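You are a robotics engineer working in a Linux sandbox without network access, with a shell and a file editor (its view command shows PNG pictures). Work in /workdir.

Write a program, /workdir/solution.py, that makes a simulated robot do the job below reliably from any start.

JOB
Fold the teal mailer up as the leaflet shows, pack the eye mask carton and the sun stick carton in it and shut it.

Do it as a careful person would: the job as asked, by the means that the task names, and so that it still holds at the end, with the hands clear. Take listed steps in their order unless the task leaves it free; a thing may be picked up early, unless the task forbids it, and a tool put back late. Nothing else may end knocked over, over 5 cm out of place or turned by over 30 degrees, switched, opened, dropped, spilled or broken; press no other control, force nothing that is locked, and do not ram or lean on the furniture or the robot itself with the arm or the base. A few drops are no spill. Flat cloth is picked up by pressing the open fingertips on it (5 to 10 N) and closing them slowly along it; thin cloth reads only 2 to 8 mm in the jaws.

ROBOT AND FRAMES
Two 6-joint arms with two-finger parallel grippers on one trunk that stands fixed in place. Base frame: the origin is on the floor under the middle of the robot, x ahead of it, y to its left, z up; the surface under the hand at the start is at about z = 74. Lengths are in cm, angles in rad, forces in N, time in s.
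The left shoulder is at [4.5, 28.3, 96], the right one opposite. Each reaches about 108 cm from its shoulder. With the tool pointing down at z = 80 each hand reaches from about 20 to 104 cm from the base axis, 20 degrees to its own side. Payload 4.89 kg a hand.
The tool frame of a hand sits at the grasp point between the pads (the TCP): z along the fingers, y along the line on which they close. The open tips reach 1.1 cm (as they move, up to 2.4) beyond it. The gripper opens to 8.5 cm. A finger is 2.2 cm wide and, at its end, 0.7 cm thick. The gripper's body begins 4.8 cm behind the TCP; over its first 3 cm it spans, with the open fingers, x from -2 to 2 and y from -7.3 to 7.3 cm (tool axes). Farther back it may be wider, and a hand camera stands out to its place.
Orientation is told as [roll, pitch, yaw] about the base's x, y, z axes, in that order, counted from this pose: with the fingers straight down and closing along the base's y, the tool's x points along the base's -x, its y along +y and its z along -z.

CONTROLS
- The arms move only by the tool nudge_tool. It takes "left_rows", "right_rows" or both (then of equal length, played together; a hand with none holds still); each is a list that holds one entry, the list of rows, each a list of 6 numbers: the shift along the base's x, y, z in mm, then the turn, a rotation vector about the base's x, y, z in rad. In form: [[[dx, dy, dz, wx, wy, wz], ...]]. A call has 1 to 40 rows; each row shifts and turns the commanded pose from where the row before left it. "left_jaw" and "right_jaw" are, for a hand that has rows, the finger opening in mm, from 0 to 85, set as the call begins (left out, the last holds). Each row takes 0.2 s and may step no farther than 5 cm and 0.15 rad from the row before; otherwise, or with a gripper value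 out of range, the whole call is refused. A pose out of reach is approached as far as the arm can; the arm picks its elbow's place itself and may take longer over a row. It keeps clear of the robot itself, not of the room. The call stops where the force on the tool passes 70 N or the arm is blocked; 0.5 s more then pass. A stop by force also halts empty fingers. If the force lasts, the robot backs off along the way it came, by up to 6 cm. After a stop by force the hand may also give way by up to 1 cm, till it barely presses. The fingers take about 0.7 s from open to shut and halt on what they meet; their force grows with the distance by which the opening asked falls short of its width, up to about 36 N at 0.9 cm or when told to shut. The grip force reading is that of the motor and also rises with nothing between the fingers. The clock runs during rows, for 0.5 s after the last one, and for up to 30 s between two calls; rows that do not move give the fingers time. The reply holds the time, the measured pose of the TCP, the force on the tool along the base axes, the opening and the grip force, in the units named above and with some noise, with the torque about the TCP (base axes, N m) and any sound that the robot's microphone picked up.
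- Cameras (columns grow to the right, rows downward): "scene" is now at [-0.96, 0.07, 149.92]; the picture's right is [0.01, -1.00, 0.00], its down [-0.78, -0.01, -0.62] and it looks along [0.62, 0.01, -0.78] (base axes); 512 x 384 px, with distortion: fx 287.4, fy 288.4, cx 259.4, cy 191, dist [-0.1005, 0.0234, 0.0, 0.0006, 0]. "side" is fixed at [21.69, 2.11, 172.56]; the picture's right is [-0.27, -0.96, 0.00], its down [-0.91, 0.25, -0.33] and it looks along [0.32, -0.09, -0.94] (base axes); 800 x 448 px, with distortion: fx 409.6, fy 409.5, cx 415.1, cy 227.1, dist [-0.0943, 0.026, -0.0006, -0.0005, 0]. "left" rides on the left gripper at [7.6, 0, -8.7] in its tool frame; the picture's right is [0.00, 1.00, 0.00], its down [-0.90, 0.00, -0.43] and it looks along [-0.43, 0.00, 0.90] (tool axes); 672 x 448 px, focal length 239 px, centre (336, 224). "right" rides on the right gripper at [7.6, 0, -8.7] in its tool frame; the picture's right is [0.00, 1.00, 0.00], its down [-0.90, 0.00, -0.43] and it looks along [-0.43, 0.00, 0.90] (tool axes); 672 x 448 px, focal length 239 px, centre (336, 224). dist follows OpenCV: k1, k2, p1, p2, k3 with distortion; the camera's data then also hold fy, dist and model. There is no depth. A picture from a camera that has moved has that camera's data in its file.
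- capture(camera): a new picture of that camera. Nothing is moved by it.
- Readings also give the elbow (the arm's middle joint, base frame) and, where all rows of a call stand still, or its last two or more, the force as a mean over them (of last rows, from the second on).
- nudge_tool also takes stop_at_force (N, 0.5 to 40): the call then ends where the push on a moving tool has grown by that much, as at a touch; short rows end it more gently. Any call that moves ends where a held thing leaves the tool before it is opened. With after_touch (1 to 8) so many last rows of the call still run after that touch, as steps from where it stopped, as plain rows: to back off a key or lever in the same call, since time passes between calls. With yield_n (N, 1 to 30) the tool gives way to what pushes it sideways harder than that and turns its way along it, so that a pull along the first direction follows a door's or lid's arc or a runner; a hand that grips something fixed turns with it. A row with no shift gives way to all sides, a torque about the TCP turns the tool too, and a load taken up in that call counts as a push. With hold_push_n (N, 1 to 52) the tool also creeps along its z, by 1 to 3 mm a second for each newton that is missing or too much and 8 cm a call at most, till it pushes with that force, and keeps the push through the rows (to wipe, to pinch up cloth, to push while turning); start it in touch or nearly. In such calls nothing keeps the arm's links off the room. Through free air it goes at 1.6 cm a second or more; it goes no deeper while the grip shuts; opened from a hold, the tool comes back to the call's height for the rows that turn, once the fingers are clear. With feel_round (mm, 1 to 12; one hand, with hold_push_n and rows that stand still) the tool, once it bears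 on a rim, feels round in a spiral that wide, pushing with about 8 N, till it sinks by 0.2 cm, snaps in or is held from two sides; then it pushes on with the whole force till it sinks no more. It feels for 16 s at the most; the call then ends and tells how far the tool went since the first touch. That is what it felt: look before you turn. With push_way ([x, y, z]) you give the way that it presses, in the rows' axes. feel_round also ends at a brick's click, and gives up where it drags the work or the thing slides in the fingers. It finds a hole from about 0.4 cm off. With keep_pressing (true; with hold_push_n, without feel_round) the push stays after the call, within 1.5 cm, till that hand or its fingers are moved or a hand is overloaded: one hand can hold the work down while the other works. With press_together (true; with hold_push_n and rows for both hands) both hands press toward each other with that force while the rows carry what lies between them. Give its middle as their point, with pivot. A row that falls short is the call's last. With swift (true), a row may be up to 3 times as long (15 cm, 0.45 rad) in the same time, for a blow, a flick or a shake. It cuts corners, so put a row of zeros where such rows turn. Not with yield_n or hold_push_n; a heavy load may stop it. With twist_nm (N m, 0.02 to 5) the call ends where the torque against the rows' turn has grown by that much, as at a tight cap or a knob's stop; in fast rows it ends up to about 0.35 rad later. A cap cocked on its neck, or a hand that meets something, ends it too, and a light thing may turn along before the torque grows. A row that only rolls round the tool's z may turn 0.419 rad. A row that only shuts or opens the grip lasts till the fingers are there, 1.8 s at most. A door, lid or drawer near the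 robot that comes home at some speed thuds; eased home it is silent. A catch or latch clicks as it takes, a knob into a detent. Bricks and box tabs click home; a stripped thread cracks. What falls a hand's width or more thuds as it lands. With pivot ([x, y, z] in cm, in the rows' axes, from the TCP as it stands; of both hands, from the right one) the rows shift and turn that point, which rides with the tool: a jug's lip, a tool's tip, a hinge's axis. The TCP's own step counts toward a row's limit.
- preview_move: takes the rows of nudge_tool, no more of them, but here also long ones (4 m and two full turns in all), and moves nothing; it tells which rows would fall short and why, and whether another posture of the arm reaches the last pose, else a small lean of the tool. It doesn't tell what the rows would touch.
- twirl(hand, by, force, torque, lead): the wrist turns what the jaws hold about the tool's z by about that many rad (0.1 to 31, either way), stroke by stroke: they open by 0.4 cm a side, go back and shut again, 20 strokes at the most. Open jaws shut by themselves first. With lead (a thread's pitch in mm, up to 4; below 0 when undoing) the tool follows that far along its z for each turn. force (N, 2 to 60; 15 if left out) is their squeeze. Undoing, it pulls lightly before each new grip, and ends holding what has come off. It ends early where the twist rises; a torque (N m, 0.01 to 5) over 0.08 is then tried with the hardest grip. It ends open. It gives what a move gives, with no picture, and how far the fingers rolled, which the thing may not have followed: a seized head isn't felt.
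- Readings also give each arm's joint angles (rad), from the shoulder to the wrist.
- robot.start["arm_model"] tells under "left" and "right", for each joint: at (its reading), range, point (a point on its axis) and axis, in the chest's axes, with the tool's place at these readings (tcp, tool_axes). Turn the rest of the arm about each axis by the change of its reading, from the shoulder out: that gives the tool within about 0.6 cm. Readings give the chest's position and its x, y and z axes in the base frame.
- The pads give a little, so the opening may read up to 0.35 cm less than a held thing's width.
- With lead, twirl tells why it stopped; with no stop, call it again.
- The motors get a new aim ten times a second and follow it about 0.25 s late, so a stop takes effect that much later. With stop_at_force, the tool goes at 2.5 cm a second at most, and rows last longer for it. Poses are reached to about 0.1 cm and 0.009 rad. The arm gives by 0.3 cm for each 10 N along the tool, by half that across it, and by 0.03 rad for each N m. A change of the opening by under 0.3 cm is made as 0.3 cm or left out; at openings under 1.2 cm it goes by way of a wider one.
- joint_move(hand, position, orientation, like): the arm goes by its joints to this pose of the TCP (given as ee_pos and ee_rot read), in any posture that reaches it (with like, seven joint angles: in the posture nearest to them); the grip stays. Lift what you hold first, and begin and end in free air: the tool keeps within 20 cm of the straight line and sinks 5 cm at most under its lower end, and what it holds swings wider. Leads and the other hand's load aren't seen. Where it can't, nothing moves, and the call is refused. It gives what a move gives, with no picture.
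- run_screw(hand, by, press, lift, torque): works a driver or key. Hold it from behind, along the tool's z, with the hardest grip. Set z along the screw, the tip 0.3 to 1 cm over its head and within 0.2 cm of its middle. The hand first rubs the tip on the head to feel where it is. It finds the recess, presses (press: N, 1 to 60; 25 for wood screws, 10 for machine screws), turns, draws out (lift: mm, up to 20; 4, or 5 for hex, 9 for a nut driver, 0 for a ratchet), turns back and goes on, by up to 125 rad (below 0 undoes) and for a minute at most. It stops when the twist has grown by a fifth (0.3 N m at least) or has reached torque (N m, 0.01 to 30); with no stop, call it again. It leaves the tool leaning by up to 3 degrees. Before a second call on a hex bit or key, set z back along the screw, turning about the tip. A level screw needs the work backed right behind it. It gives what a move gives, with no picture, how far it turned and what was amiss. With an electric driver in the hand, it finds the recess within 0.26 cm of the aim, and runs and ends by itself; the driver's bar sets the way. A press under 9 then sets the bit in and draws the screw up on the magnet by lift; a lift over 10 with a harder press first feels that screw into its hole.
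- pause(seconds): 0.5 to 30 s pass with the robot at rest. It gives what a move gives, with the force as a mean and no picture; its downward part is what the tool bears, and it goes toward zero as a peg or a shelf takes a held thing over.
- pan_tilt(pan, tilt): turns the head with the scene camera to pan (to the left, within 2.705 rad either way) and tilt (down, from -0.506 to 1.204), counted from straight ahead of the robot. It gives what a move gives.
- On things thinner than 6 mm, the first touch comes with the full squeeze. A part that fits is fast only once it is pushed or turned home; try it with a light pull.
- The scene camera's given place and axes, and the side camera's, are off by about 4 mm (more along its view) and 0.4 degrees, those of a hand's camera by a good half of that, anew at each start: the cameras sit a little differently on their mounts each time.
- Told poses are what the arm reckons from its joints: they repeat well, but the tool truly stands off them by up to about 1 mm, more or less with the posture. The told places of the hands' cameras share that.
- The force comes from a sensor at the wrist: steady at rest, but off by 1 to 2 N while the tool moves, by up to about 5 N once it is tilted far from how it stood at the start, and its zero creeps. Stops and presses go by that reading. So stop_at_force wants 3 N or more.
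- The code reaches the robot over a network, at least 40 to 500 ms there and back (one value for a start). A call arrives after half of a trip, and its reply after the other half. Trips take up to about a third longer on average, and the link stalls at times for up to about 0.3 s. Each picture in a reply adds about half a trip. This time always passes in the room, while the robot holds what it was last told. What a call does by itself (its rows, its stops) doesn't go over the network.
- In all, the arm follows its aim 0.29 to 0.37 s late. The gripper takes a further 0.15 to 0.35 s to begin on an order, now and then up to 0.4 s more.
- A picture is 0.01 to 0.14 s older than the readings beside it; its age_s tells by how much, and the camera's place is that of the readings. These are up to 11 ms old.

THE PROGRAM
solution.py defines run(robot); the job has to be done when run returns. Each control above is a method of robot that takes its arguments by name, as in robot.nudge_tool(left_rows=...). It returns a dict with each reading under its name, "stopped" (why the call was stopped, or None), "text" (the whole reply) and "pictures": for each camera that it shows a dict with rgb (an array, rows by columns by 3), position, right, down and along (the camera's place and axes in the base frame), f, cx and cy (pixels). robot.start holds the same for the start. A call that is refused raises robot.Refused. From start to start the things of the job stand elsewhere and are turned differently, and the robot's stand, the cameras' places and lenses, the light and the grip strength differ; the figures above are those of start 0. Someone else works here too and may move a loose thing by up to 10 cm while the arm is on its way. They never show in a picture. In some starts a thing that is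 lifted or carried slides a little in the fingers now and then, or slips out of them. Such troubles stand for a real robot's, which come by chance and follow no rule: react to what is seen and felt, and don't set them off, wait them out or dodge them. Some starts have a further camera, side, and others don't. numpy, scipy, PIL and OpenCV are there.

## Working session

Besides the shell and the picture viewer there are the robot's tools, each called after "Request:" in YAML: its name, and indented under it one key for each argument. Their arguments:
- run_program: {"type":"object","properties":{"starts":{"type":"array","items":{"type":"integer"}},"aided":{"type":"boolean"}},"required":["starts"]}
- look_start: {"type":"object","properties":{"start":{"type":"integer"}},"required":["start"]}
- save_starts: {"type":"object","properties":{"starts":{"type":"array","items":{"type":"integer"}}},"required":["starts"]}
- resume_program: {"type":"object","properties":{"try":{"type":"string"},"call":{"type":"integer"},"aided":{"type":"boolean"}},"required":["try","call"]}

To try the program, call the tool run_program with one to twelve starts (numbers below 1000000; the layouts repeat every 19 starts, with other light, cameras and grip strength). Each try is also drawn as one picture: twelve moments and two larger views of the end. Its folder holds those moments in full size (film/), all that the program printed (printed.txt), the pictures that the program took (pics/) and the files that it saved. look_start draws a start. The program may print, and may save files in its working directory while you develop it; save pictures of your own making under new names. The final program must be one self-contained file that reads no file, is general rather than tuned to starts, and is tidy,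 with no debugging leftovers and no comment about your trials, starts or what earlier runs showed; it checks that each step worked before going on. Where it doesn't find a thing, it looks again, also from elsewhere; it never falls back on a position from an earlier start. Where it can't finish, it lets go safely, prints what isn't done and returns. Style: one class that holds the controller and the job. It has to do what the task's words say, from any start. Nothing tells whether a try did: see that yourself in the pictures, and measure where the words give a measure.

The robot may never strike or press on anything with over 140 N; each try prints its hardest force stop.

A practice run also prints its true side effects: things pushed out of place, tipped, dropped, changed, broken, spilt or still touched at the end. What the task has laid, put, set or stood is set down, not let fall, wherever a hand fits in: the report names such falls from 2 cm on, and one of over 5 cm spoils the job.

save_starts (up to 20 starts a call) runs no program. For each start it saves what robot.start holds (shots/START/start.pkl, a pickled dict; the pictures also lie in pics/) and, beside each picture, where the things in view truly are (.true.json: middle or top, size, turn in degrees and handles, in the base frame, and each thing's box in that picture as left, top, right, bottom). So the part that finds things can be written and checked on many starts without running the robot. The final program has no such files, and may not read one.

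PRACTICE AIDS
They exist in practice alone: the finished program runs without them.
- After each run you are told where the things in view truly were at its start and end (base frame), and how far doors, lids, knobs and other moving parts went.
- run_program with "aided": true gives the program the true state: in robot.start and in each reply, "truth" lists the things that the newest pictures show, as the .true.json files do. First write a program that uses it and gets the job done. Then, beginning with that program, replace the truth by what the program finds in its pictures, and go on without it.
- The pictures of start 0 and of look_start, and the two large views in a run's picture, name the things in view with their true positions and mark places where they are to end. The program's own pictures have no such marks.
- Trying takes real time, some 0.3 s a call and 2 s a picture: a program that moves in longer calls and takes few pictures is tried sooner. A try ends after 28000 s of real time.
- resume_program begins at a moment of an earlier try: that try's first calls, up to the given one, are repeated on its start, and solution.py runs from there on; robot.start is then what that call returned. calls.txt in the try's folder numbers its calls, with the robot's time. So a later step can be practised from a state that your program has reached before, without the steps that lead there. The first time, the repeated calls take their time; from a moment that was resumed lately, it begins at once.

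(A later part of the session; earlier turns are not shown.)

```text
truly, at the end (base frame, cm): teal mailer middle [47.9, -0.1, 74.1], turned -90.0 degrees; eye mask carton middle [47.5, -0.6, 75.2], turned 89.0 degrees; teal mailer inside top [48.3, -0.1, 74.3], turned -90.0 degrees; sun stick carton middle [47.9, -0.5, 77.0], turned -90.0 degrees; teal mailer left wall top middle [48.0, 9.0, 80.1], turned to 90.3 degrees (shut 90.0, open 0.0); teal mailer right wall top middle [47.9, -9.1, 80.1], turned to 88.3 degrees (shut 90.0, open 0.0); teal mailer left lid wing middle [48.1, 7.9, 77.7], turned to 96.3 degrees (shut 90.0, open 0.0); teal mailer left outer wall middle [48.0, 9.3, 77.1], turned to 89.5 degrees (shut 90.0, open 0.0); teal mailer left back ear middle [50.7, 8.9, 76.9], turned to 89.4 degrees (shut 90.0, open 0.0); teal mailer left inner wall middle [48.0, 8.6, 77.2], turned to 89.0 degrees (shut 90.0, open 0.0); teal mailer right back ear middle [50.6, -9.1, 76.9], turned to 89.4 degrees (shut 90.0, open 0.0); teal mailer right lid wing middle [48.0, -8.0, 77.7], turned to 96.5 degrees (shut 90.0, open 0.0); teal mailer left front ear middle [45.2, 9.0, 77.0], turned to 89.4 degrees (shut 90.0, open 0.0); teal mailer right outer wall middle [47.9, -9.4, 77.1], turned to 89.5 degrees (shut 90.0, open 0.0); teal mailer right inner wall middle [47.9, -8.7, 77.2], turned to 91.0 degrees (shut 90.0, open 0.0); teal mailer lid middle [48.0, -0.1, 79.8], turned to 91.5 degrees (shut 90.0, open 0.0)
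truly, parts that move: teal mailer right front ear turns from 90 (shut) to 0 (open) degrees: -0 at the start, -7.8 to 148.4 on the way, 89.4 at the end; teal mailer right inner wall turns from 90 (shut) to 0 (open) degrees: -0 at the start, -0 to 106.1 on the way, 91 at the end; teal mailer left lid wing turns from 90 (shut) to 0 (open) degrees: 0 at the start, 0 to 164.9 on the way, 96.3 at the end; teal mailer right wall top turns from 90 (shut) to 0 (open) degrees: -0 at the start, -0 to 98.6 on the way, 88.3 at the end; teal mailer right outer wall turns from 90 (shut) to 0 (open) degrees: -0 at the start, -0 to 90.3 on the way, 89.5 at the end; teal mailer tuck flap turns from 90 (shut) to 0 (open) degrees: -0 at the start, -0 to 102.4 on the way, 88.1 at the end; teal mailer left back ear turns from 90 (shut) to 0 (open) degrees: 0 at the start, -7.3 to 145.7 on the way, 89.4 at the end; teal mailer lid turns from 90 (shut) to 0 (open) degrees: -0 at the start, -36.2 to 91.5 on the way, 91.5 at the end
The mailer is folded, packed and shut.

start 58: the program ran to its end; ended at 553 s after 250 calls; force stops 0; side effects: none; picture: runs/047_start58/film.png
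truly, at the start (base frame, cm): teal mailer middle [71.2, 5.0, 74.1], turned -137.0 degrees; eye mask carton middle [59.2, 28.2, 74.9], turned -80.0 degrees; teal mailer inside top [71.5, 4.7, 74.3], turned -137.0 degrees; sun stick carton middle [77.7, -28.8, 74.9], turned 35.0 degrees; teal mailer right inner wall middle [57.6, -7.9, 74.1], turned to -0.0 degrees (shut 90.0, open 0.0); teal mailer right back ear middle [68.4, -8.2, 74.1], turned to 0.0 degrees (shut 90.0, open 0.0); teal mailer right lid wing middle [74.4, -13.4, 74.1], turned to 0.0 degrees (shut 90.0, open 0.0); teal mailer right wall top middle [59.9, -5.7, 74.1], turned to -0.0 degrees (shut 90.0, open 0.0); teal mailer right outer wall middle [62.3, -3.4, 74.1], turned to -0.0 degrees (shut 90.0, open 0.0); teal mailer right front ear middle [57.9, 3.0, 74.1], turned to -0.0 degrees (shut 90.0, open 0.0); teal mailer front wall middle [65.9, 10.7, 74.1], turned to 0.0 degrees (shut 90.0, open 0.0); teal mailer lid middle [81.9, -6.3, 74.1], turned to -0.0 degrees (shut 90.0, open 0.0); teal mailer back wall middle [76.6, -0.7, 74.1], turned to -0.0 degrees (shut 90.0, open 0.0); teal mailer tuck flap middle [86.9, -11.7, 74.1], turned to -0.0 degrees (shut 90.0, open 0.0); teal mailer left front ear middle [74.1, 18.2, 74.1], turned to -0.0 degrees (shut 90.0, open 0.0); teal mailer left outer wall middle [80.2, 13.4, 74.1], turned to -0.0 degrees (shut 90.0, open 0.0)
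truly, at the end (base frame, cm): teal mailer middle [57.9, 0.0, 74.1], turned -91.0 degrees; eye mask carton middle [58.2, 0.2, 75.2], turned -91.0 degrees; teal mailer inside top [58.3, 0.0, 74.3], turned -91.0 degrees; sun stick carton middle [57.8, 0.3, 77.0], turned 89.0 degrees; teal mailer left wall top middle [58.1, 9.0, 80.0], turned to 94.9 degrees (shut 90.0, open 0.0); teal mailer right wall top middle [57.7, -9.1, 80.1], turned to 87.4 degrees (shut 90.0, open 0.0); teal mailer left lid wing middle [58.2, 7.9, 77.7], turned to 98.0 degrees (shut 90.0, open 0.0); teal mailer left outer wall middle [58.1, 9.3, 77.1], turned to 89.6 degrees (shut 90.0, open 0.0); teal mailer left back ear middle [60.8, 8.9, 76.9], turned to 89.4 degrees (shut 90.0, open 0.0); teal mailer left inner wall middle [58.1, 8.6, 77.1], turned to 84.4 degrees (shut 90.0, open 0.0); teal mailer right back ear middle [60.4, -9.1, 76.9], turned to 89.4 degrees (shut 90.0, open 0.0); teal mailer right lid wing middle [57.9, -8.0, 77.7], turned to 96.8 degrees (shut 90.0, open 0.0); teal mailer left front ear middle [55.3, 9.0, 77.0], turned to 89.4 degrees (shut 90.0, open 0.0); teal mailer right outer wall middle [57.7, -9.4, 77.1], turned to 89.5 degrees (shut 90.0, open 0.0); teal mailer right inner wall middle [57.7, -8.7, 77.2], turned to 91.9 degrees (shut 90.0, open 0.0); teal mailer lid middle [57.9, 0.0, 79.8], turned to 91.5 degrees (shut 90.0, open 0.0)
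truly, parts that move: teal mailer right inner wall turns from 90 (shut) to 0 (open) degrees: -0 at the start, -0 to 108.5 on the way, 91.9 at the end; teal mailer right back ear turns from 90 (shut) to 0 (open) degrees: 0 at the start, -7.6 to 144.9 on the way, 89.4 at the end; teal mailer right lid wing turns from 90 (shut) to 0 (open) degrees: 0 at the start, 0 to 163.5 on the way, 96.8 at the end; teal mailer right wall top turns from 90 (shut) to 0 (open) degrees: -0 at the start, -0 to 98.8 on the way, 87.4 at the end; teal mailer right outer wall turns from 90 (shut) to 0 (open) degrees: -0 at the start, -0 to 90.3 on the way, 89.5 at the end; teal mailer right front ear turns from 90 (shut) to 0 (open) degrees: -0 at the start, -5.6 to 147.8 on the way, 89.4 at the end; teal mailer front wall turns from 90 (shut) to 0 (open) degrees: 0 at the start, 0 to 137.5 on the way, 89.1 at the end; teal mailer lid turns from 90 (shut) to 0 (open) degrees: -0 at the start, -35.1 to 91.5 on the way, 91.5 at the end
The mailer is folded, packed and shut.

start 59: the program ran to its end; ended at 534 s after 240 calls; force stops 0; side effects: none; picture: runs/047_start59/film.png
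truly, at the start (base frame, cm): teal mailer middle [58.1, -1.4, 74.1], turned -44.0 degrees; eye mask carton middle [54.2, 27.3, 74.9], turned 145.0 degrees; teal mailer inside top [58.4, -1.1, 74.3], turned -44.0 degrees; sun stick carton middle [62.9, -26.7, 74.9], turned -152.0 degrees; pink rugby ball middle [77.5, 37.0, 79.6], turned 93.0 degrees; teal mailer left lid wing middle [61.5, 16.9, 74.1], turned to 0.0 degrees (shut 90.0, open 0.0); teal mailer right front ear middle [60.8, -14.7, 74.1], turned to -0.0 degrees (shut 90.0, open 0.0); teal mailer tuck flap middle [74.0, 15.0, 74.1], turned to -0.0 degrees (shut 90.0, open 0.0); teal mailer front wall middle [52.7, -7.0, 74.1], turned to 0.0 degrees (shut 90.0, open 0.0); teal mailer lid middle [68.9, 9.8, 74.1], turned to -0.0 degrees (shut 90.0, open 0.0); teal mailer right outer wall middle [67.0, -10.0, 74.1], turned to -0.0 degrees (shut 90.0, open 0.0); teal mailer left back ear middle [55.5, 11.8, 74.1], turned to 0.0 degrees (shut 90.0, open 0.0); teal mailer right wall top middle [69.3, -12.2, 74.1], turned to -0.0 degrees (shut 90.0, open 0.0); teal mailer right inner wall middle [71.6, -14.5, 74.1], turned to -0.0 degrees (shut 90.0, open 0.0); teal mailer back wall middle [63.6, 4.2, 74.1], turned to -0.0 degrees (shut 90.0, open 0.0); teal mailer left wall top middle [46.9, 9.4, 74.1], turned to -0.0 degrees (shut 90.0, open 0.0)
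truly, at the end (base frame, cm): teal mailer middle [52.3, -0.3, 74.1], turned -92.0 degrees; eye mask carton middle [51.8, -0.6, 75.2], turned 87.0 degrees; teal mailer inside top [52.7, -0.4, 74.3], turned -92.0 degrees; sun stick carton middle [52.1, 0.1, 77.0], turned -92.0 degrees; teal mailer left wall top middle [52.7, 8.7, 80.0], turned to 94.9 degrees (shut 90.0, open 0.0); teal mailer right wall top middle [51.9, -9.4, 80.1], turned to 87.8 degrees (shut 90.0, open 0.0); teal mailer left lid wing middle [52.8, 7.6, 77.7], turned to 96.9 degrees (shut 90.0, open 0.0); teal mailer left outer wall middle [52.7, 9.0, 77.1], turned to 89.6 degrees (shut 90.0, open 0.0); teal mailer left back ear middle [55.4, 8.6, 76.9], turned to 89.4 degrees (shut 90.0, open 0.0); teal mailer left inner wall middle [52.6, 8.3, 77.1], turned to 84.4 degrees (shut 90.0, open 0.0); teal mailer right back ear middle [54.6, -9.5, 76.9], turned to 89.4 degrees (shut 90.0, open 0.0); teal mailer left front ear middle [49.8, 8.8, 77.0], turned to 89.4 degrees (shut 90.0, open 0.0); teal mailer right lid wing middle [52.1, -8.3, 77.7], turned to 96.6 degrees (shut 90.0, open 0.0); teal mailer right outer wall middle [51.9, -9.7, 77.1], turned to 89.5 degrees (shut 90.0, open 0.0); teal mailer right inner wall middle [51.9, -9.0, 77.2], turned to 91.5 degrees (shut 90.0, open 0.0); teal mailer lid middle [52.3, -0.3, 79.8], turned to 91.5 degrees (shut 90.0, open 0.0)
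truly, parts that move: teal mailer left lid wing turns from 90 (shut) to 0 (open) degrees: 0 at the start, 0 to 163.8 on the way, 96.9 at the end; teal mailer right front ear turns from 90 (shut) to 0 (open) degrees: -0 at the start, -6.6 to 148.1 on the way, 89.4 at the end; teal mailer tuck flap turns from 90 (shut) to 0 (open) degrees: -0 at the start, -0 to 104.4 on the way, 88 at the end; teal mailer front wall turns from 90 (shut) to 0 (open) degrees: 0 at the start, 0 to 138 on the way, 89.1 at the end; teal mailer lid turns from 90 (shut) to 0 (open) degrees: -0 at the start, -35.8 to 91.5 on the way, 91.5 at the end; teal mailer right outer wall turns from 90 (shut) to 0 (open) degrees: -0 at the start, -0 to 90.4 on the way, 89.5 at the end; teal mailer left back ear turns from 90 (shut) to 0 (open) degrees: 0 at the start, -9.4 to 146.6 on the way, 89.4 at the end; teal mailer right wall top turns from 90 (shut) to 0 (open) degrees: -0 at the start, -0 to 98 on the way, 87.8 at the end
The mailer is folded, packed and shut.

start 60: the program ran to its end; ended at 541 s after 241 calls; force stops 0; side effects: none; picture: runs/047_start60/film.png
truly, at the start (base frame, cm): teal mailer middle [53.3, -21.0, 74.1], turned -67.0 degrees; eye mask carton middle [51.3, 33.3, 74.9], turned -8.0 degrees; teal mailer inside top [53.7, -20.8, 74.3], turned -67.0 degrees; sun stick carton middle [45.8, -44.2, 74.9], turned 111.0 degrees; teal mailer left lid wing middle [63.6, -5.4, 74.1], turned to 0.0 degrees (shut 90.0, open 0.0); teal mailer right front ear middle [50.5, -34.2, 74.1], turned to -0.0 degrees (shut 90.0, open 0.0); teal mailer right inner wall middle [60.6, -38.3, 74.1], turned to -0.0 degrees (shut 90.0, open 0.0); teal mailer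 right wall top middle [59.3, -35.3, 74.1], turned to -0.0 degrees (shut 90.0, open 0.0); teal mailer left back ear middle [56.1, -7.7, 74.1], turned to 0.0 degrees (shut 90.0, open 0.0); teal mailer right outer wall middle [58.1, -32.3, 74.1], turned to -0.0 degrees (shut 90.0, open 0.0); teal mailer tuck flap middle [74.4, -12.1, 74.1], turned to -0.0 degrees (shut 90.0, open 0.0); teal mailer lid middle [67.6, -14.9, 74.1], turned to -0.0 degrees (shut 90.0, open 0.0); teal mailer front wall middle [46.1, -24.0, 74.1], turned to 0.0 degrees (shut 90.0, open 0.0); teal mailer left inner wall middle [46.0, -3.7, 74.1], turned to -0.0 degrees (shut 90.0, open 0.0); teal mailer left wall top middle [47.3, -6.6, 74.1], turned to -0.0 degrees (shut 90.0, open 0.0); teal mailer left outer wall middle [48.5, -9.6, 74.1], turned to -0.0 degrees (shut 90.0, open 0.0)
truly, at the end (base frame, cm): teal mailer middle [47.9, 0.0, 74.1], turned -90.0 degrees; eye mask carton middle [47.4, -0.5, 75.2], turned -90.0 degrees; teal mailer inside top [48.3, 0.0, 74.3], turned -90.0 degrees; sun stick carton middle [47.8, 0.1, 77.0], turned 90.0 degrees; teal mailer left wall top middle [47.9, 9.0, 80.1], turned to 88.5 degrees (shut 90.0, open 0.0); teal mailer right wall top middle [47.9, -9.1, 80.1], turned to 87.1 degrees (shut 90.0, open 0.0); teal mailer left lid wing middle [48.0, 7.8, 77.7], turned to 98.9 degrees (shut 90.0, open 0.0); teal mailer left outer wall middle [47.9, 9.3, 77.1], turned to 89.5 degrees (shut 90.0, open 0.0); teal mailer left back ear middle [50.6, 9.0, 76.9], turned to 89.4 degrees (shut 90.0, open 0.0); teal mailer left inner wall middle [47.9, 8.6, 77.2], turned to 90.8 degrees (shut 90.0, open 0.0); teal mailer right back ear middle [50.6, -9.0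, 76.9], turned to 89.4 degrees (shut 90.0, open 0.0); teal mailer right lid wing middle [48.1, -8.0, 77.7], turned to 96.8 degrees (shut 90.0, open 0.0); teal mailer left front ear middle [45.1, 9.0, 77.0], turned to 89.4 degrees (shut 90.0, open 0.0); teal mailer right outer wall middle [47.9, -9.4, 77.1], turned to 89.5 degrees (shut 90.0, open 0.0); teal mailer right inner wall middle [47.9, -8.7, 77.2], turned to 92.2 degrees (shut 90.0, open 0.0); teal mailer lid middle [47.9, 0.0, 79.8], turned to 91.5 degrees (shut 90.0, open 0.0)
truly, parts that move: teal mailer left lid wing turns from 90 (shut) to 0 (open) degrees: 0 at the start, 0 to 166.7 on the way, 98.9 at the end; teal mailer right front ear turns from 90 (shut) to 0 (open) degrees: -0 at the start, -6 to 150.1 on the way, 89.4 at the end; teal mailer right inner wall turns from 90 (shut) to 0 (open) degrees: -0 at the start, -0 to 109.5 on the way, 92.2 at the end; teal mailer right wall top turns from 90 (shut) to 0 (open) degrees: -0 at the start, -0 to 98.8 on the way, 87.1 at the end; teal mailer left back ear turns from 90 (shut) to 0 (open) degrees: 0 at the start, -7.8 to 146.3 on the way, 89.4 at the end; teal mailer right outer wall turns from 90 (shut) to 0 (open) degrees: -0 at the start, -0 to 90.4 on the way, 89.5 at the end; teal mailer tuck flap turns from 90 (shut) to 0 (open) degrees: -0 at the start, -0 to 101.7 on the way, 88 at the end; teal mailer lid turns from 90 (shut) to 0 (open) degrees: -0 at the start, -35.6 to 91.5 on the way, 91.5 at the end
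The mailer is folded, packed and shut.

start 61: the program ran to its end; ended at 512 s after 240 calls; force stops 0; side effects: none; picture: runs/047_start61/film.png
truly, at the start (base frame, cm): teal mailer middle [65.5, 7.4, 74.1], turned -172.0 degrees; eye mask carton middle [60.9, 43.0, 74.9], turned 121.0 degrees; teal mailer inside top [65.5, 7.0, 74.3], turned -172.0 degrees; sun stick carton middle [60.9, -28.6, 74.9], turned 55.0 degrees; teal mailer right front ear middle [53.4, 13.5, 74.1], turned to -0.0 degrees (shut 90.0, open 0.0); teal mailer front wall middle [64.4, 15.1, 74.1], turned to 0.0 degrees (shut 90.0, open 0.0); teal mailer tuck flap middle [68.6, -15.3, 74.1], turned to -0.0 degrees (shut 90.0, open 0.0); teal mailer right lid wing middle [57.3, -9.4, 74.1], turned to 0.0 degrees (shut 90.0, open 0.0); teal mailer lid middle [67.6, -8.0, 74.1], turned to -0.0 degrees (shut 90.0, open 0.0); pink rugby ball middle [82.5, 42.0, 79.6], turned 93.0 degrees; teal mailer right outer wall middle [53.3, 5.7, 74.1], turned to -0.0 degrees (shut 90.0, open 0.0); teal mailer right wall top middle [50.0, 5.2, 74.1], turned to -0.0 degrees (shut 90.0, open 0.0); teal mailer right inner wall middle [46.8, 4.8, 74.1], turned to -0.0 degrees (shut 90.0, open 0.0); teal mailer left front ear middle [75.4, 16.5, 74.1], turned to -0.0 degrees (shut 90.0, open 0.0); teal mailer left lid wing middle [77.8, -6.6, 74.1], turned to 0.0 degrees (shut 90.0, open 0.0); teal mailer right back ear middle [55.5, -1.8, 74.1], turned to 0.0 degrees (shut 90.0, open 0.0)
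truly, at the end (base frame, cm): teal mailer middle [58.1, 0.0, 74.1], turned -91.0 degrees; eye mask carton middle [57.7, -0.1, 75.2], turned 89.0 degrees; teal mailer inside top [58.5, 0.0, 74.3], turned -91.0 degrees; sun stick carton middle [57.9, 0.2, 77.0], turned 89.0 degrees; teal mailer left wall top middle [58.2, 9.1, 80.1], turned to 88.9 degrees (shut 90.0, open 0.0); teal mailer right wall top middle [57.9, -9.0, 80.1], turned to 86.7 degrees (shut 90.0, open 0.0); teal mailer left lid wing middle [58.3, 8.0, 77.7], turned to 96.6 degrees (shut 90.0, open 0.0); teal mailer left outer wall middle [58.2, 9.4, 77.1], turned to 89.5 degrees (shut 90.0, open 0.0); teal mailer left back ear middle [60.9, 9.0, 76.9], turned to 89.4 degrees (shut 90.0, open 0.0); teal mailer left inner wall middle [58.2, 8.7, 77.2], turned to 90.4 degrees (shut 90.0, open 0.0); teal mailer right back ear middle [60.6, -9.0, 76.9], turned to 89.4 degrees (shut 90.0, open 0.0); teal mailer left front ear middle [55.4, 9.1, 77.0], turned to 89.4 degrees (shut 90.0, open 0.0); teal mailer right lid wing middle [58.1, -7.9, 77.7], turned to 96.4 degrees (shut 90.0, open 0.0); teal mailer right outer wall middle [57.9, -9.3, 77.1], turned to 89.5 degrees (shut 90.0, open 0.0); teal mailer right inner wall middle [57.9, -8.6, 77.2], turned to 92.6 degrees (shut 90.0, open 0.0); teal mailer lid middle [58.1, 0.0, 79.8], turned to 91.5 degrees (shut 90.0, open 0.0)
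truly, parts that move: teal mailer right front ear turns from 90 (shut) to 0 (open) degrees: -0 at the start, -7.6 to 148.5 on the way, 89.4 at the end; teal mailer front wall turns from 90 (shut) to 0 (open) degrees: 0 at the start, 0 to 138.5 on the way, 89.1 at the end; teal mailer tuck flap turns from 90 (shut) to 0 (open) degrees: -0 at the start, -0 to 101.8 on the way, 88 at the end; teal mailer right lid wing turns from 90 (shut) to 0 (open) degrees: 0 at the start, 0 to 163.6 on the way, 96.4 at the end; teal mailer lid turns from 90 (shut) to 0 (open) degrees: -0 at the start, -35 to 91.5 on the way, 91.5 at the end; teal mailer right outer wall turns from 90 (shut) to 0 (open) degrees: -0 at the start, -0 to 90.3 on the way, 89.5 at the end; teal mailer right wall top turns from 90 (shut) to 0 (open) degrees: -0 at the start, -0 to 98.9 on the way, 86.7 at the end; teal mailer right inner wall turns from 90 (shut) to 0 (open) degrees: -0 at the start, -0 to 107.4 on the way, 92.6 at the end
The mailer is folded, packed and shut.

start 62: the program ran to its end; ended at 527 s after 251 calls; force stops 0; side effects: none; picture: runs/047_start62/film.png
truly, at the start (base frame, cm): teal mailer middle [75.2, 5.3, 74.1], turned -147.0 degrees; eye mask carton middle [64.3, 45.2, 74.9], turned -180.0 degrees; teal mailer inside top [75.4, 5.0, 74.3], turned -147.0 degrees; sun stick carton middle [63.7, -21.7, 74.9], turned 166.0 degrees; teal mailer right lid wing middle [75.2, -13.4, 74.1], turned to 0.0 degrees (shut 90.0, open 0.0); pink rugby ball middle [87.5, 42.0, 79.6], turned 93.0 degrees; teal mailer right back ear middle [70.2, -7.3, 74.1], turned to 0.0 degrees (shut 90.0, open 0.0); teal mailer tuck flap middle [87.8, -13.8,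 74.1], turned to -0.0 degrees (shut 90.0, open 0.0); teal mailer lid middle [83.8, -7.7, 74.1], turned to -0.0 degrees (shut 90.0, open 0.0); teal mailer right inner wall middle [59.6, -5.1, 74.1], turned to -0.0 degrees (shut 90.0, open 0.0); teal mailer right wall top middle [62.2, -3.3, 74.1], turned to -0.0 degrees (shut 90.0, open 0.0); teal mailer back wall middle [79.6, -1.3, 74.1], turned to -0.0 degrees (shut 90.0, open 0.0); teal mailer right outer wall middle [65.0, -1.5, 74.1], turned to -0.0 degrees (shut 90.0, open 0.0); teal mailer left front ear middle [80.3, 17.8, 74.1], turned to -0.0 degrees (shut 90.0, open 0.0); teal mailer left lid wing middle [92.4, -2.0, 74.1], turned to 0.0 degrees (shut 90.0, open 0.0); teal mailer front wall middle [70.9, 11.8, 74.1], turned to 0.0 degrees (shut 90.0, open 0.0)
truly, at the end (base frame, cm): teal mailer middle [62.2, 0.2, 74.1], turned -91.0 degrees; eye mask carton middle [62.3, 0.2, 75.2], turned 88.0 degrees; teal mailer inside top [62.6, 0.2, 74.3], turned -91.0 degrees; sun stick carton middle [62.3, 0.4, 77.0], turned -91.0 degrees; teal mailer left wall top middle [62.5, 9.2, 80.1], turned to 86.1 degrees (shut 90.0, open 0.0); teal mailer right wall top middle [62.0, -8.8, 80.1], turned to 86.8 degrees (shut 90.0, open 0.0); teal mailer left lid wing middle [62.6, 8.1, 77.7], turned to 96.9 degrees (shut 90.0, open 0.0); teal mailer left outer wall middle [62.5, 9.5, 77.1], turned to 89.5 degrees (shut 90.0, open 0.0); teal mailer left inner wall middle [62.5, 8.8, 77.2], turned to 93.2 degrees (shut 90.0, open 0.0); teal mailer left back ear middle [65.2, 9.1, 76.9], turned to 89.4 degrees (shut 90.0, open 0.0); teal mailer right back ear middle [64.7, -8.9, 76.9], turned to 89.4 degrees (shut 90.0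, open 0.0); teal mailer right lid wing middle [62.2, -7.7, 77.7], turned to 98.6 degrees (shut 90.0, open 0.0); teal mailer left front ear middle [59.7, 9.3, 77.0], turned to 89.4 degrees (shut 90.0, open 0.0); teal mailer right outer wall middle [62.0, -9.2, 77.1], turned to 89.5 degrees (shut 90.0, open 0.0); teal mailer right inner wall middle [62.0, -8.5, 77.2], turned to 92.5 degrees (shut 90.0, open 0.0); teal mailer lid middle [62.3, 0.2, 79.8], turned to 91.5 degrees (shut 90.0, open 0.0)
truly, parts that move: teal mailer right lid wing turns from 90 (shut) to 0 (open) degrees: 0 at the start, 0 to 166.9 on the way, 98.6 at the end; teal mailer right back ear turns from 90 (shut) to 0 (open) degrees: 0 at the start, -7.7 to 148 on the way, 89.4 at the end; teal mailer tuck flap turns from 90 (shut) to 0 (open) degrees: -0 at the start, -0 to 102.1 on the way, 88 at the end; teal mailer lid turns from 90 (shut) to 0 (open) degrees: -0 at the start, -35.2 to 91.5 on the way, 91.5 at the end; teal mailer right inner wall turns from 90 (shut) to 0 (open) degrees: -0 at the start, -0 to 108.5 on the way, 92.5 at the end; teal mailer right wall top turns from 90 (shut) to 0 (open) degrees: -0 at the start, -0 to 95.7 on the way, 86.8 at the end; teal mailer back wall turns from 90 (shut) to 0 (open) degrees: -0 at the start, -0.1 to 139.9 on the way, 91.3 at the end; teal mailer right outer wall turns from 90 (shut) to 0 (open) degrees: -0 at the start, -0 to 90.3 on the way, 89.5 at the end
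The mailer is folded, packed and shut.

start 63: the program ran to its end; ended at 582 s after 258 calls; force stops 0; side effects: none; picture: runs/047_start63/film.png
truly, at the start (base frame, cm): teal mailer middle [63.1, -7.5, 74.1], turned -54.0 degrees; eye mask carton middle [64.4, 24.6, 74.9], turned -125.0 degrees; teal mailer inside top [63.4, -7.3, 74.3], turned -54.0 degrees; sun stick carton middle [61.1, -32.4, 74.9], turned -83.0 degrees; teal mailer right front ear middle [63.3, -21.0, 74.1], turned to -0.0 degrees (shut 90.0, open 0.0); teal mailer left lid wing middle [69.6, 10.0, 74.1], turned to 0.0 degrees (shut 90.0, open 0.0); pink rugby ball middle [82.5, 37.0, 79.6], turned 93.0 degrees; teal mailer left back ear middle [62.8, 6.0, 74.1], turned to 0.0 degrees (shut 90.0, open 0.0); teal mailer left inner wall middle [52.1, 7.7, 74.1], turned to -0.0 degrees (shut 90.0, open 0.0); teal mailer front wall middle [56.7, -12.1, 74.1], turned to 0.0 degrees (shut 90.0, open 0.0); teal mailer left wall top middle [54.0, 5.2, 74.1], turned to -0.0 degrees (shut 90.0, open 0.0); teal mailer right wall top middle [72.2, -20.1, 74.1], turned to -0.0 degrees (shut 90.0, open 0.0); teal mailer right outer wall middle [70.3, -17.5, 74.1], turned to -0.0 degrees (shut 90.0, open 0.0); teal mailer right inner wall middle [74.1, -22.7, 74.1], turned to -0.0 degrees (shut 90.0, open 0.0); teal mailer left outer wall middle [55.9, 2.5, 74.1], turned to -0.0 degrees (shut 90.0, open 0.0); teal mailer lid middle [75.7, 1.6, 74.1], turned to -0.0 degrees (shut 90.0, open 0.0)
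truly, at the end (base frame, cm): teal mailer middle [57.3, -0.4, 74.1], turned -93.0 degrees; eye mask carton middle [56.8, -0.7, 75.2], turned -93.0 degrees; teal mailer inside top [57.7, -0.4, 74.3], turned -93.0 degrees; sun stick carton middle [57.2, -0.4, 77.0], turned -93.0 degrees; teal mailer left wall top middle [57.8, 8.6, 80.0], turned to 94.9 degrees (shut 90.0, open 0.0); teal mailer right wall top middle [56.8, -9.4, 80.1], turned to 87.2 degrees (shut 90.0, open 0.0); teal mailer left lid wing middle [57.9, 7.5, 77.7], turned to 98.7 degrees (shut 90.0, open 0.0); teal mailer left outer wall middle [57.8, 9.0, 77.1], turned to 89.6 degrees (shut 90.0, open 0.0); teal mailer left back ear middle [60.5, 8.5, 76.9], turned to 89.4 degrees (shut 90.0, open 0.0); teal mailer left inner wall middle [57.8, 8.2, 77.1], turned to 84.4 degrees (shut 90.0, open 0.0); teal mailer right back ear middle [59.5, -9.5, 76.9], turned to 89.4 degrees (shut 90.0, open 0.0); teal mailer left front ear middle [55.0, 8.8, 77.0], turned to 89.4 degrees (shut 90.0, open 0.0); teal mailer right lid wing middle [57.0, -8.3, 77.7], turned to 97.3 degrees (shut 90.0, open 0.0); teal mailer right outer wall middle [56.8, -9.7, 77.1], turned to 89.5 degrees (shut 90.0, open 0.0); teal mailer right inner wall middle [56.8, -9.0, 77.2], turned to 92.1 degrees (shut 90.0, open 0.0); teal mailer lid middle [57.3, -0.4, 79.8], turned to 91.5 degrees (shut 90.0, open 0.0)
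truly, parts that move: teal mailer right front ear turns from 90 (shut) to 0 (open) degrees: -0 at the start, -7.7 to 149.2 on the way, 89.4 at the end; teal mailer left lid wing turns from 90 (shut) to 0 (open) degrees: 0 at the start, 0 to 166.6 on the way, 98.7 at the end; teal mailer left back ear turns from 90 (shut) to 0 (open) degrees: 0 at the start, -6.9 to 148 on the way, 89.4 at the end; teal mailer left inner wall turns from 90 (shut) to 0 (open) degrees: -0 at the start, -0.2 to 106.8 on the way, 84.4 at the end; teal mailer front wall turns from 90 (shut) to 0 (open) degrees: 0 at the start, 0 to 138.5 on the way, 89.1 at the end; teal mailer left wall top turns from 90 (shut) to 0 (open) degrees: -0 at the start, -1 to 99 on the way, 94.9 at the end; teal mailer right wall top turns from 90 (shut) to 0 (open) degrees: -0 at the start, -0 to 98.8 on the way, 87.2 at the end; teal mailer right outer wall turns from 90 (shut) to 0 (open) degrees: -0 at the start, -0 to 90.3 on the way, 89.5 at the end
The mailer is folded, packed and shut.
```

View /workdir/runs/047_start63/film.png

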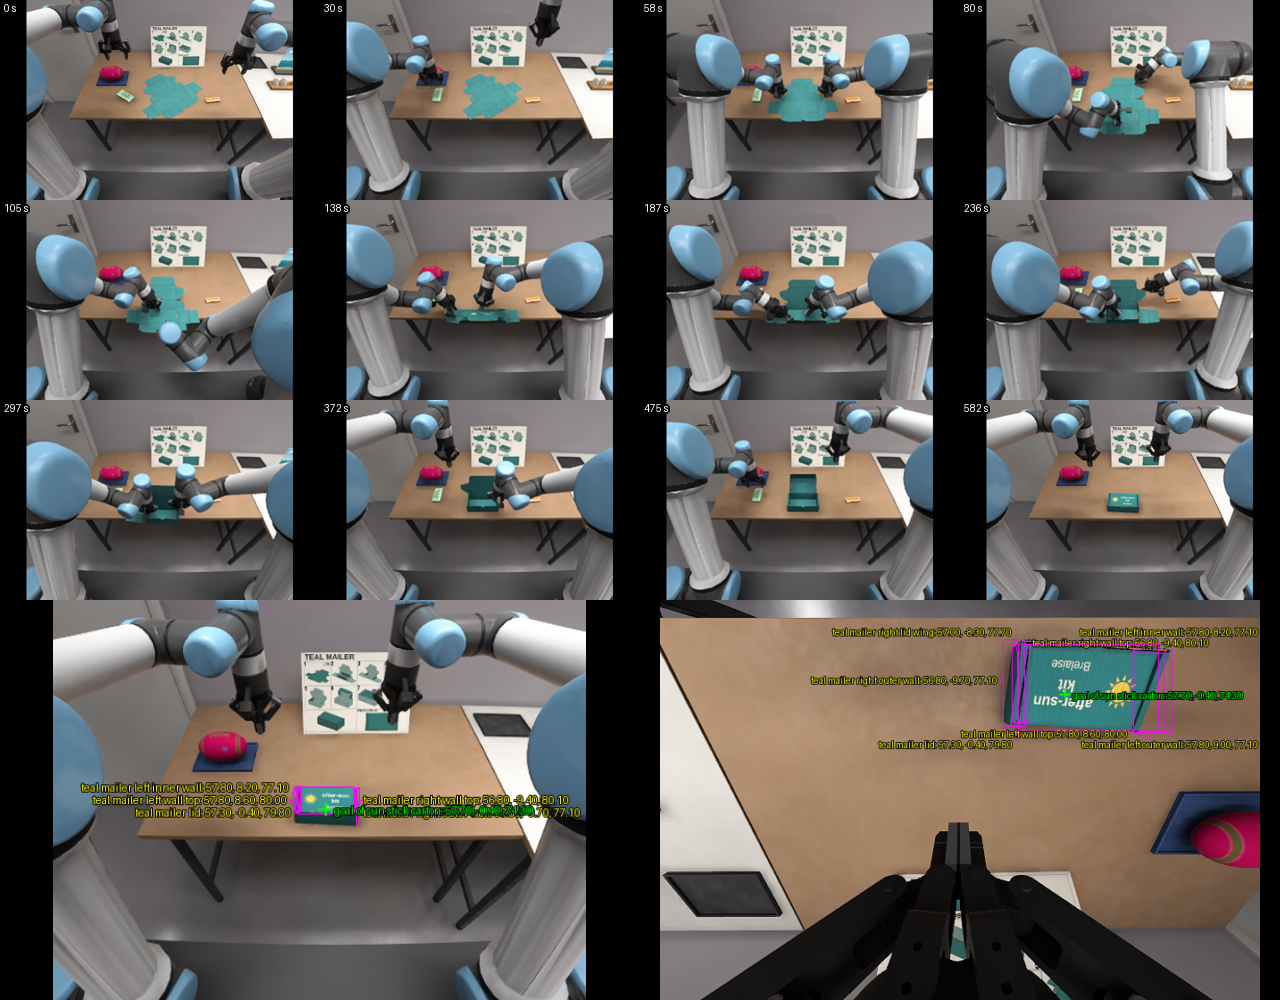

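```bash
cd /workdir; ls v | head -80; ls runs/047_start63 runs/047_start63/film; cut -c1-170 runs/047_start63/log.txt
```

```text
a.png
a.txt
all.png
b.png
b.txt
l.png
l0.png
l0.txt
l1.png
l1.txt
l10.png
l10.txt
l11.png
l11.txt
l12.png
l12.txt
l13.png
l13.txt
l14.png
l14.txt
l15.png
l15.txt
l16.png
l16.txt
l17.png
l17.txt
l18.png
l18.txt
l2.png
l2.txt
l3.png
l3.txt
l4.png
l4.txt
l5.png
l5.txt
l6.png
l6.txt
l7.png
l7.txt
l8.png
l8.txt
l9.png
l9.txt
leaf.png
m.png
s_box.pkl
s_creased.pkl
s_ears.pkl
s_packed.pkl
s_walls.pkl
runs/047_start63:
calls.txt
film
film.png
log.txt
look01.pkl
look02.pkl
look03.pkl
look04.pkl
look05.pkl
look06.pkl
look07.pkl
look08.pkl
look09.pkl
look10.pkl
look11.pkl
look12.pkl
look13.pkl
look14.pkl
pics
printed.txt
snap010.pkl
snap216.pkl
snap218.pkl
snap231.pkl
snap233.pkl
solution.py
state0.pkl
state1.pkl
state10.pkl
state2.pkl
state3.pkl
state4.pkl
state5.pkl
state6.pkl
state7.pkl
state8.pkl
state9.pkl
trace.txt

runs/047_start63/film:
00_0s.png
01_30s.png
02_58s.png
03_80s.png
04_105s.png
05_138s.png
06_187s.png
07_236s.png
08_297s.png
09_372s.png
10_475s.png
11_582s.png
[4 t4] edge True 47.66 -0.01
[4 t4] locate 1 mis 0.00 (62.7 -7.6 74.00 -54.6) err -0.41 -0.10 -0.6 
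[10 t20] offset eye mask carton 0.25 [0.09 0.09 2.03]
[10 t20] picked eye mask carton -1 [64.11 24.82 54.57] w 5.15
[15 t30] aside eye mask carton [ 65.46  29.92 179.75]
[18 t33] locate 1 mis 0.01 (63.1 -7.6 74.00 -53.9) err 0.01 -0.07 0.1 
[23 t48] stroke True [ 62.69  -7.6   74.   -54.59] -> [ 56.16  -0.    74.   -89.99]
[27 t52] locate 1 mis 0.00 (56.3 -0.1 73.97 -88.6) err -0.34 -0.09 0.4 
[30 t55] locate 1 mis 0.00 (56.5 -0.1 73.97 -88.1) err -0.09 -0.14 0.9 
[35 t65] stroke True [ 56.26  -0.09  73.97 -88.57] -> [ 49.16  -0.09  73.97 -89.99]
[39 t69] calibrate True [0.47 0.   0.  ] [ 0.1  -0.04  0.  ] pose [ 49.29  -0.09  73.96 -90.22] [-0.01 -0.09 -0.04 -0.22]
[39 t69] edge True 47.92 0.09
[39 t69] == 0 put the blank at the table's edge Fmax 7 5
   call 47 STOP stopped in row 1 (left hand): the held thing left the tool; the commanded pose is now the measured one
[52 t100] locate 1 mis 0.02 (49.3 -0.1 73.96 -90.3) err 0.00 -0.07 -0.3 B=34/33 lid=-1/1
[52 t100] == 1 raise the back wall Fmax 14 2
   call 65 STOP stopped in row 3 (left hand): the held thing left the tool; the commanded pose is now the measured one
[70 t156] locate 1 mis 0.01 (49.3 -0.0 73.96 -89.9) err -0.01 -0.14 0.1 B=81/79 F=81/78
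[70 t156] == 2 crease the front and back walls Fmax 30 9
[86 t197] locate 1 mis 0.01 (49.4 0.0 73.96 -89.9) err -0.03 -0.09 0.1 B=75/74 F=77/74
[86 t197] == 3 fold the left ears in Fmax 5 30
[106 t247] locate 1 mis 0.01 (49.5 -0.0 73.96 -89.9) err -0.02 -0.12 0.1 B=82/80 F=83/81
[106 t247] == 4 fold the right ears in Fmax 30 3
   call 123 STOP stopped in row 5 (right hand): the held thing left the tool; the commanded pose is now the measured one
   call 126 heard: click
[138 t307] locate 1 mis 0.00 (49.4 -0.2 73.96 -92.2) err 0.18 -0.16 0.8 B=90/88 F=91/89
[138 t307] == 5 roll the right wall in Fmax 9 17
   call 151 STOP stopped in row 5 (left hand): the held thing left the tool; the commanded pose is now the measured one
   call 155 heard: click
[168 t368] locate 1 mis 0.00 (57.7 -0.0 73.96 -90.2) err 0.08 -0.02 -0.2 B=92/89 F=92/89
[168 t368] == 6 roll the left wall in Fmax 19 7
[204 t471] locate 1 mis 0.04 (57.7 -0.3 73.96 -90.3) err 0.13 -0.11 -0.3 lid=-32/-28 Lw=101/99 Rw=103/97
[204 t471] == 7 fold the wings and the tuck flap Fmax 5 5
[216 t488] offset eye mask carton 0.25 [0.32 0.01 1.98]
[216 t488] picked eye mask carton -1 [ 65.98  29.91 179.64] w 5.15
[218 t495] offset eye mask carton 0.75 [0.38 0.03 1.93]
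[225 t507] locate 1 mis 0.04 (58.1 -0.3 73.96 -89.8) err 0.19 -0.04 0.2 lid=-32/-28
[225 t507] packed eye mask carton True [57.4 -0.6 75.2]
[225 t507] == 8 pack the eye mask carton Fmax 3 1
[231 t518] offset sun stick carton 0.5 [0.24 0.01 2.22]
[231 t518] picked sun stick carton 1 [ 61.41 -32.16  97.63] w 2.95
[233 t523] offset sun stick carton 0.25 [0.25 0.02 2.26]
[240 t535] locate 1 mis 0.07 (58.0 -0.4 73.96 -89.6) err 0.14 -0.07 0.4 lid=-33/-28
[240 t535] packed sun stick carton True [57.8 -0.3 77. ]
[240 t535] == 9 pack the sun stick carton Fmax 1 1
[258 t581] locate 1 mis 0.00 (57.4 -0.5 73.96 -93.1) err 0.13 -0.11 -0.1 lid=88/92
[258 t581] == 10 shut the lid Fmax 18 11
The mailer is folded, packed and shut.
```

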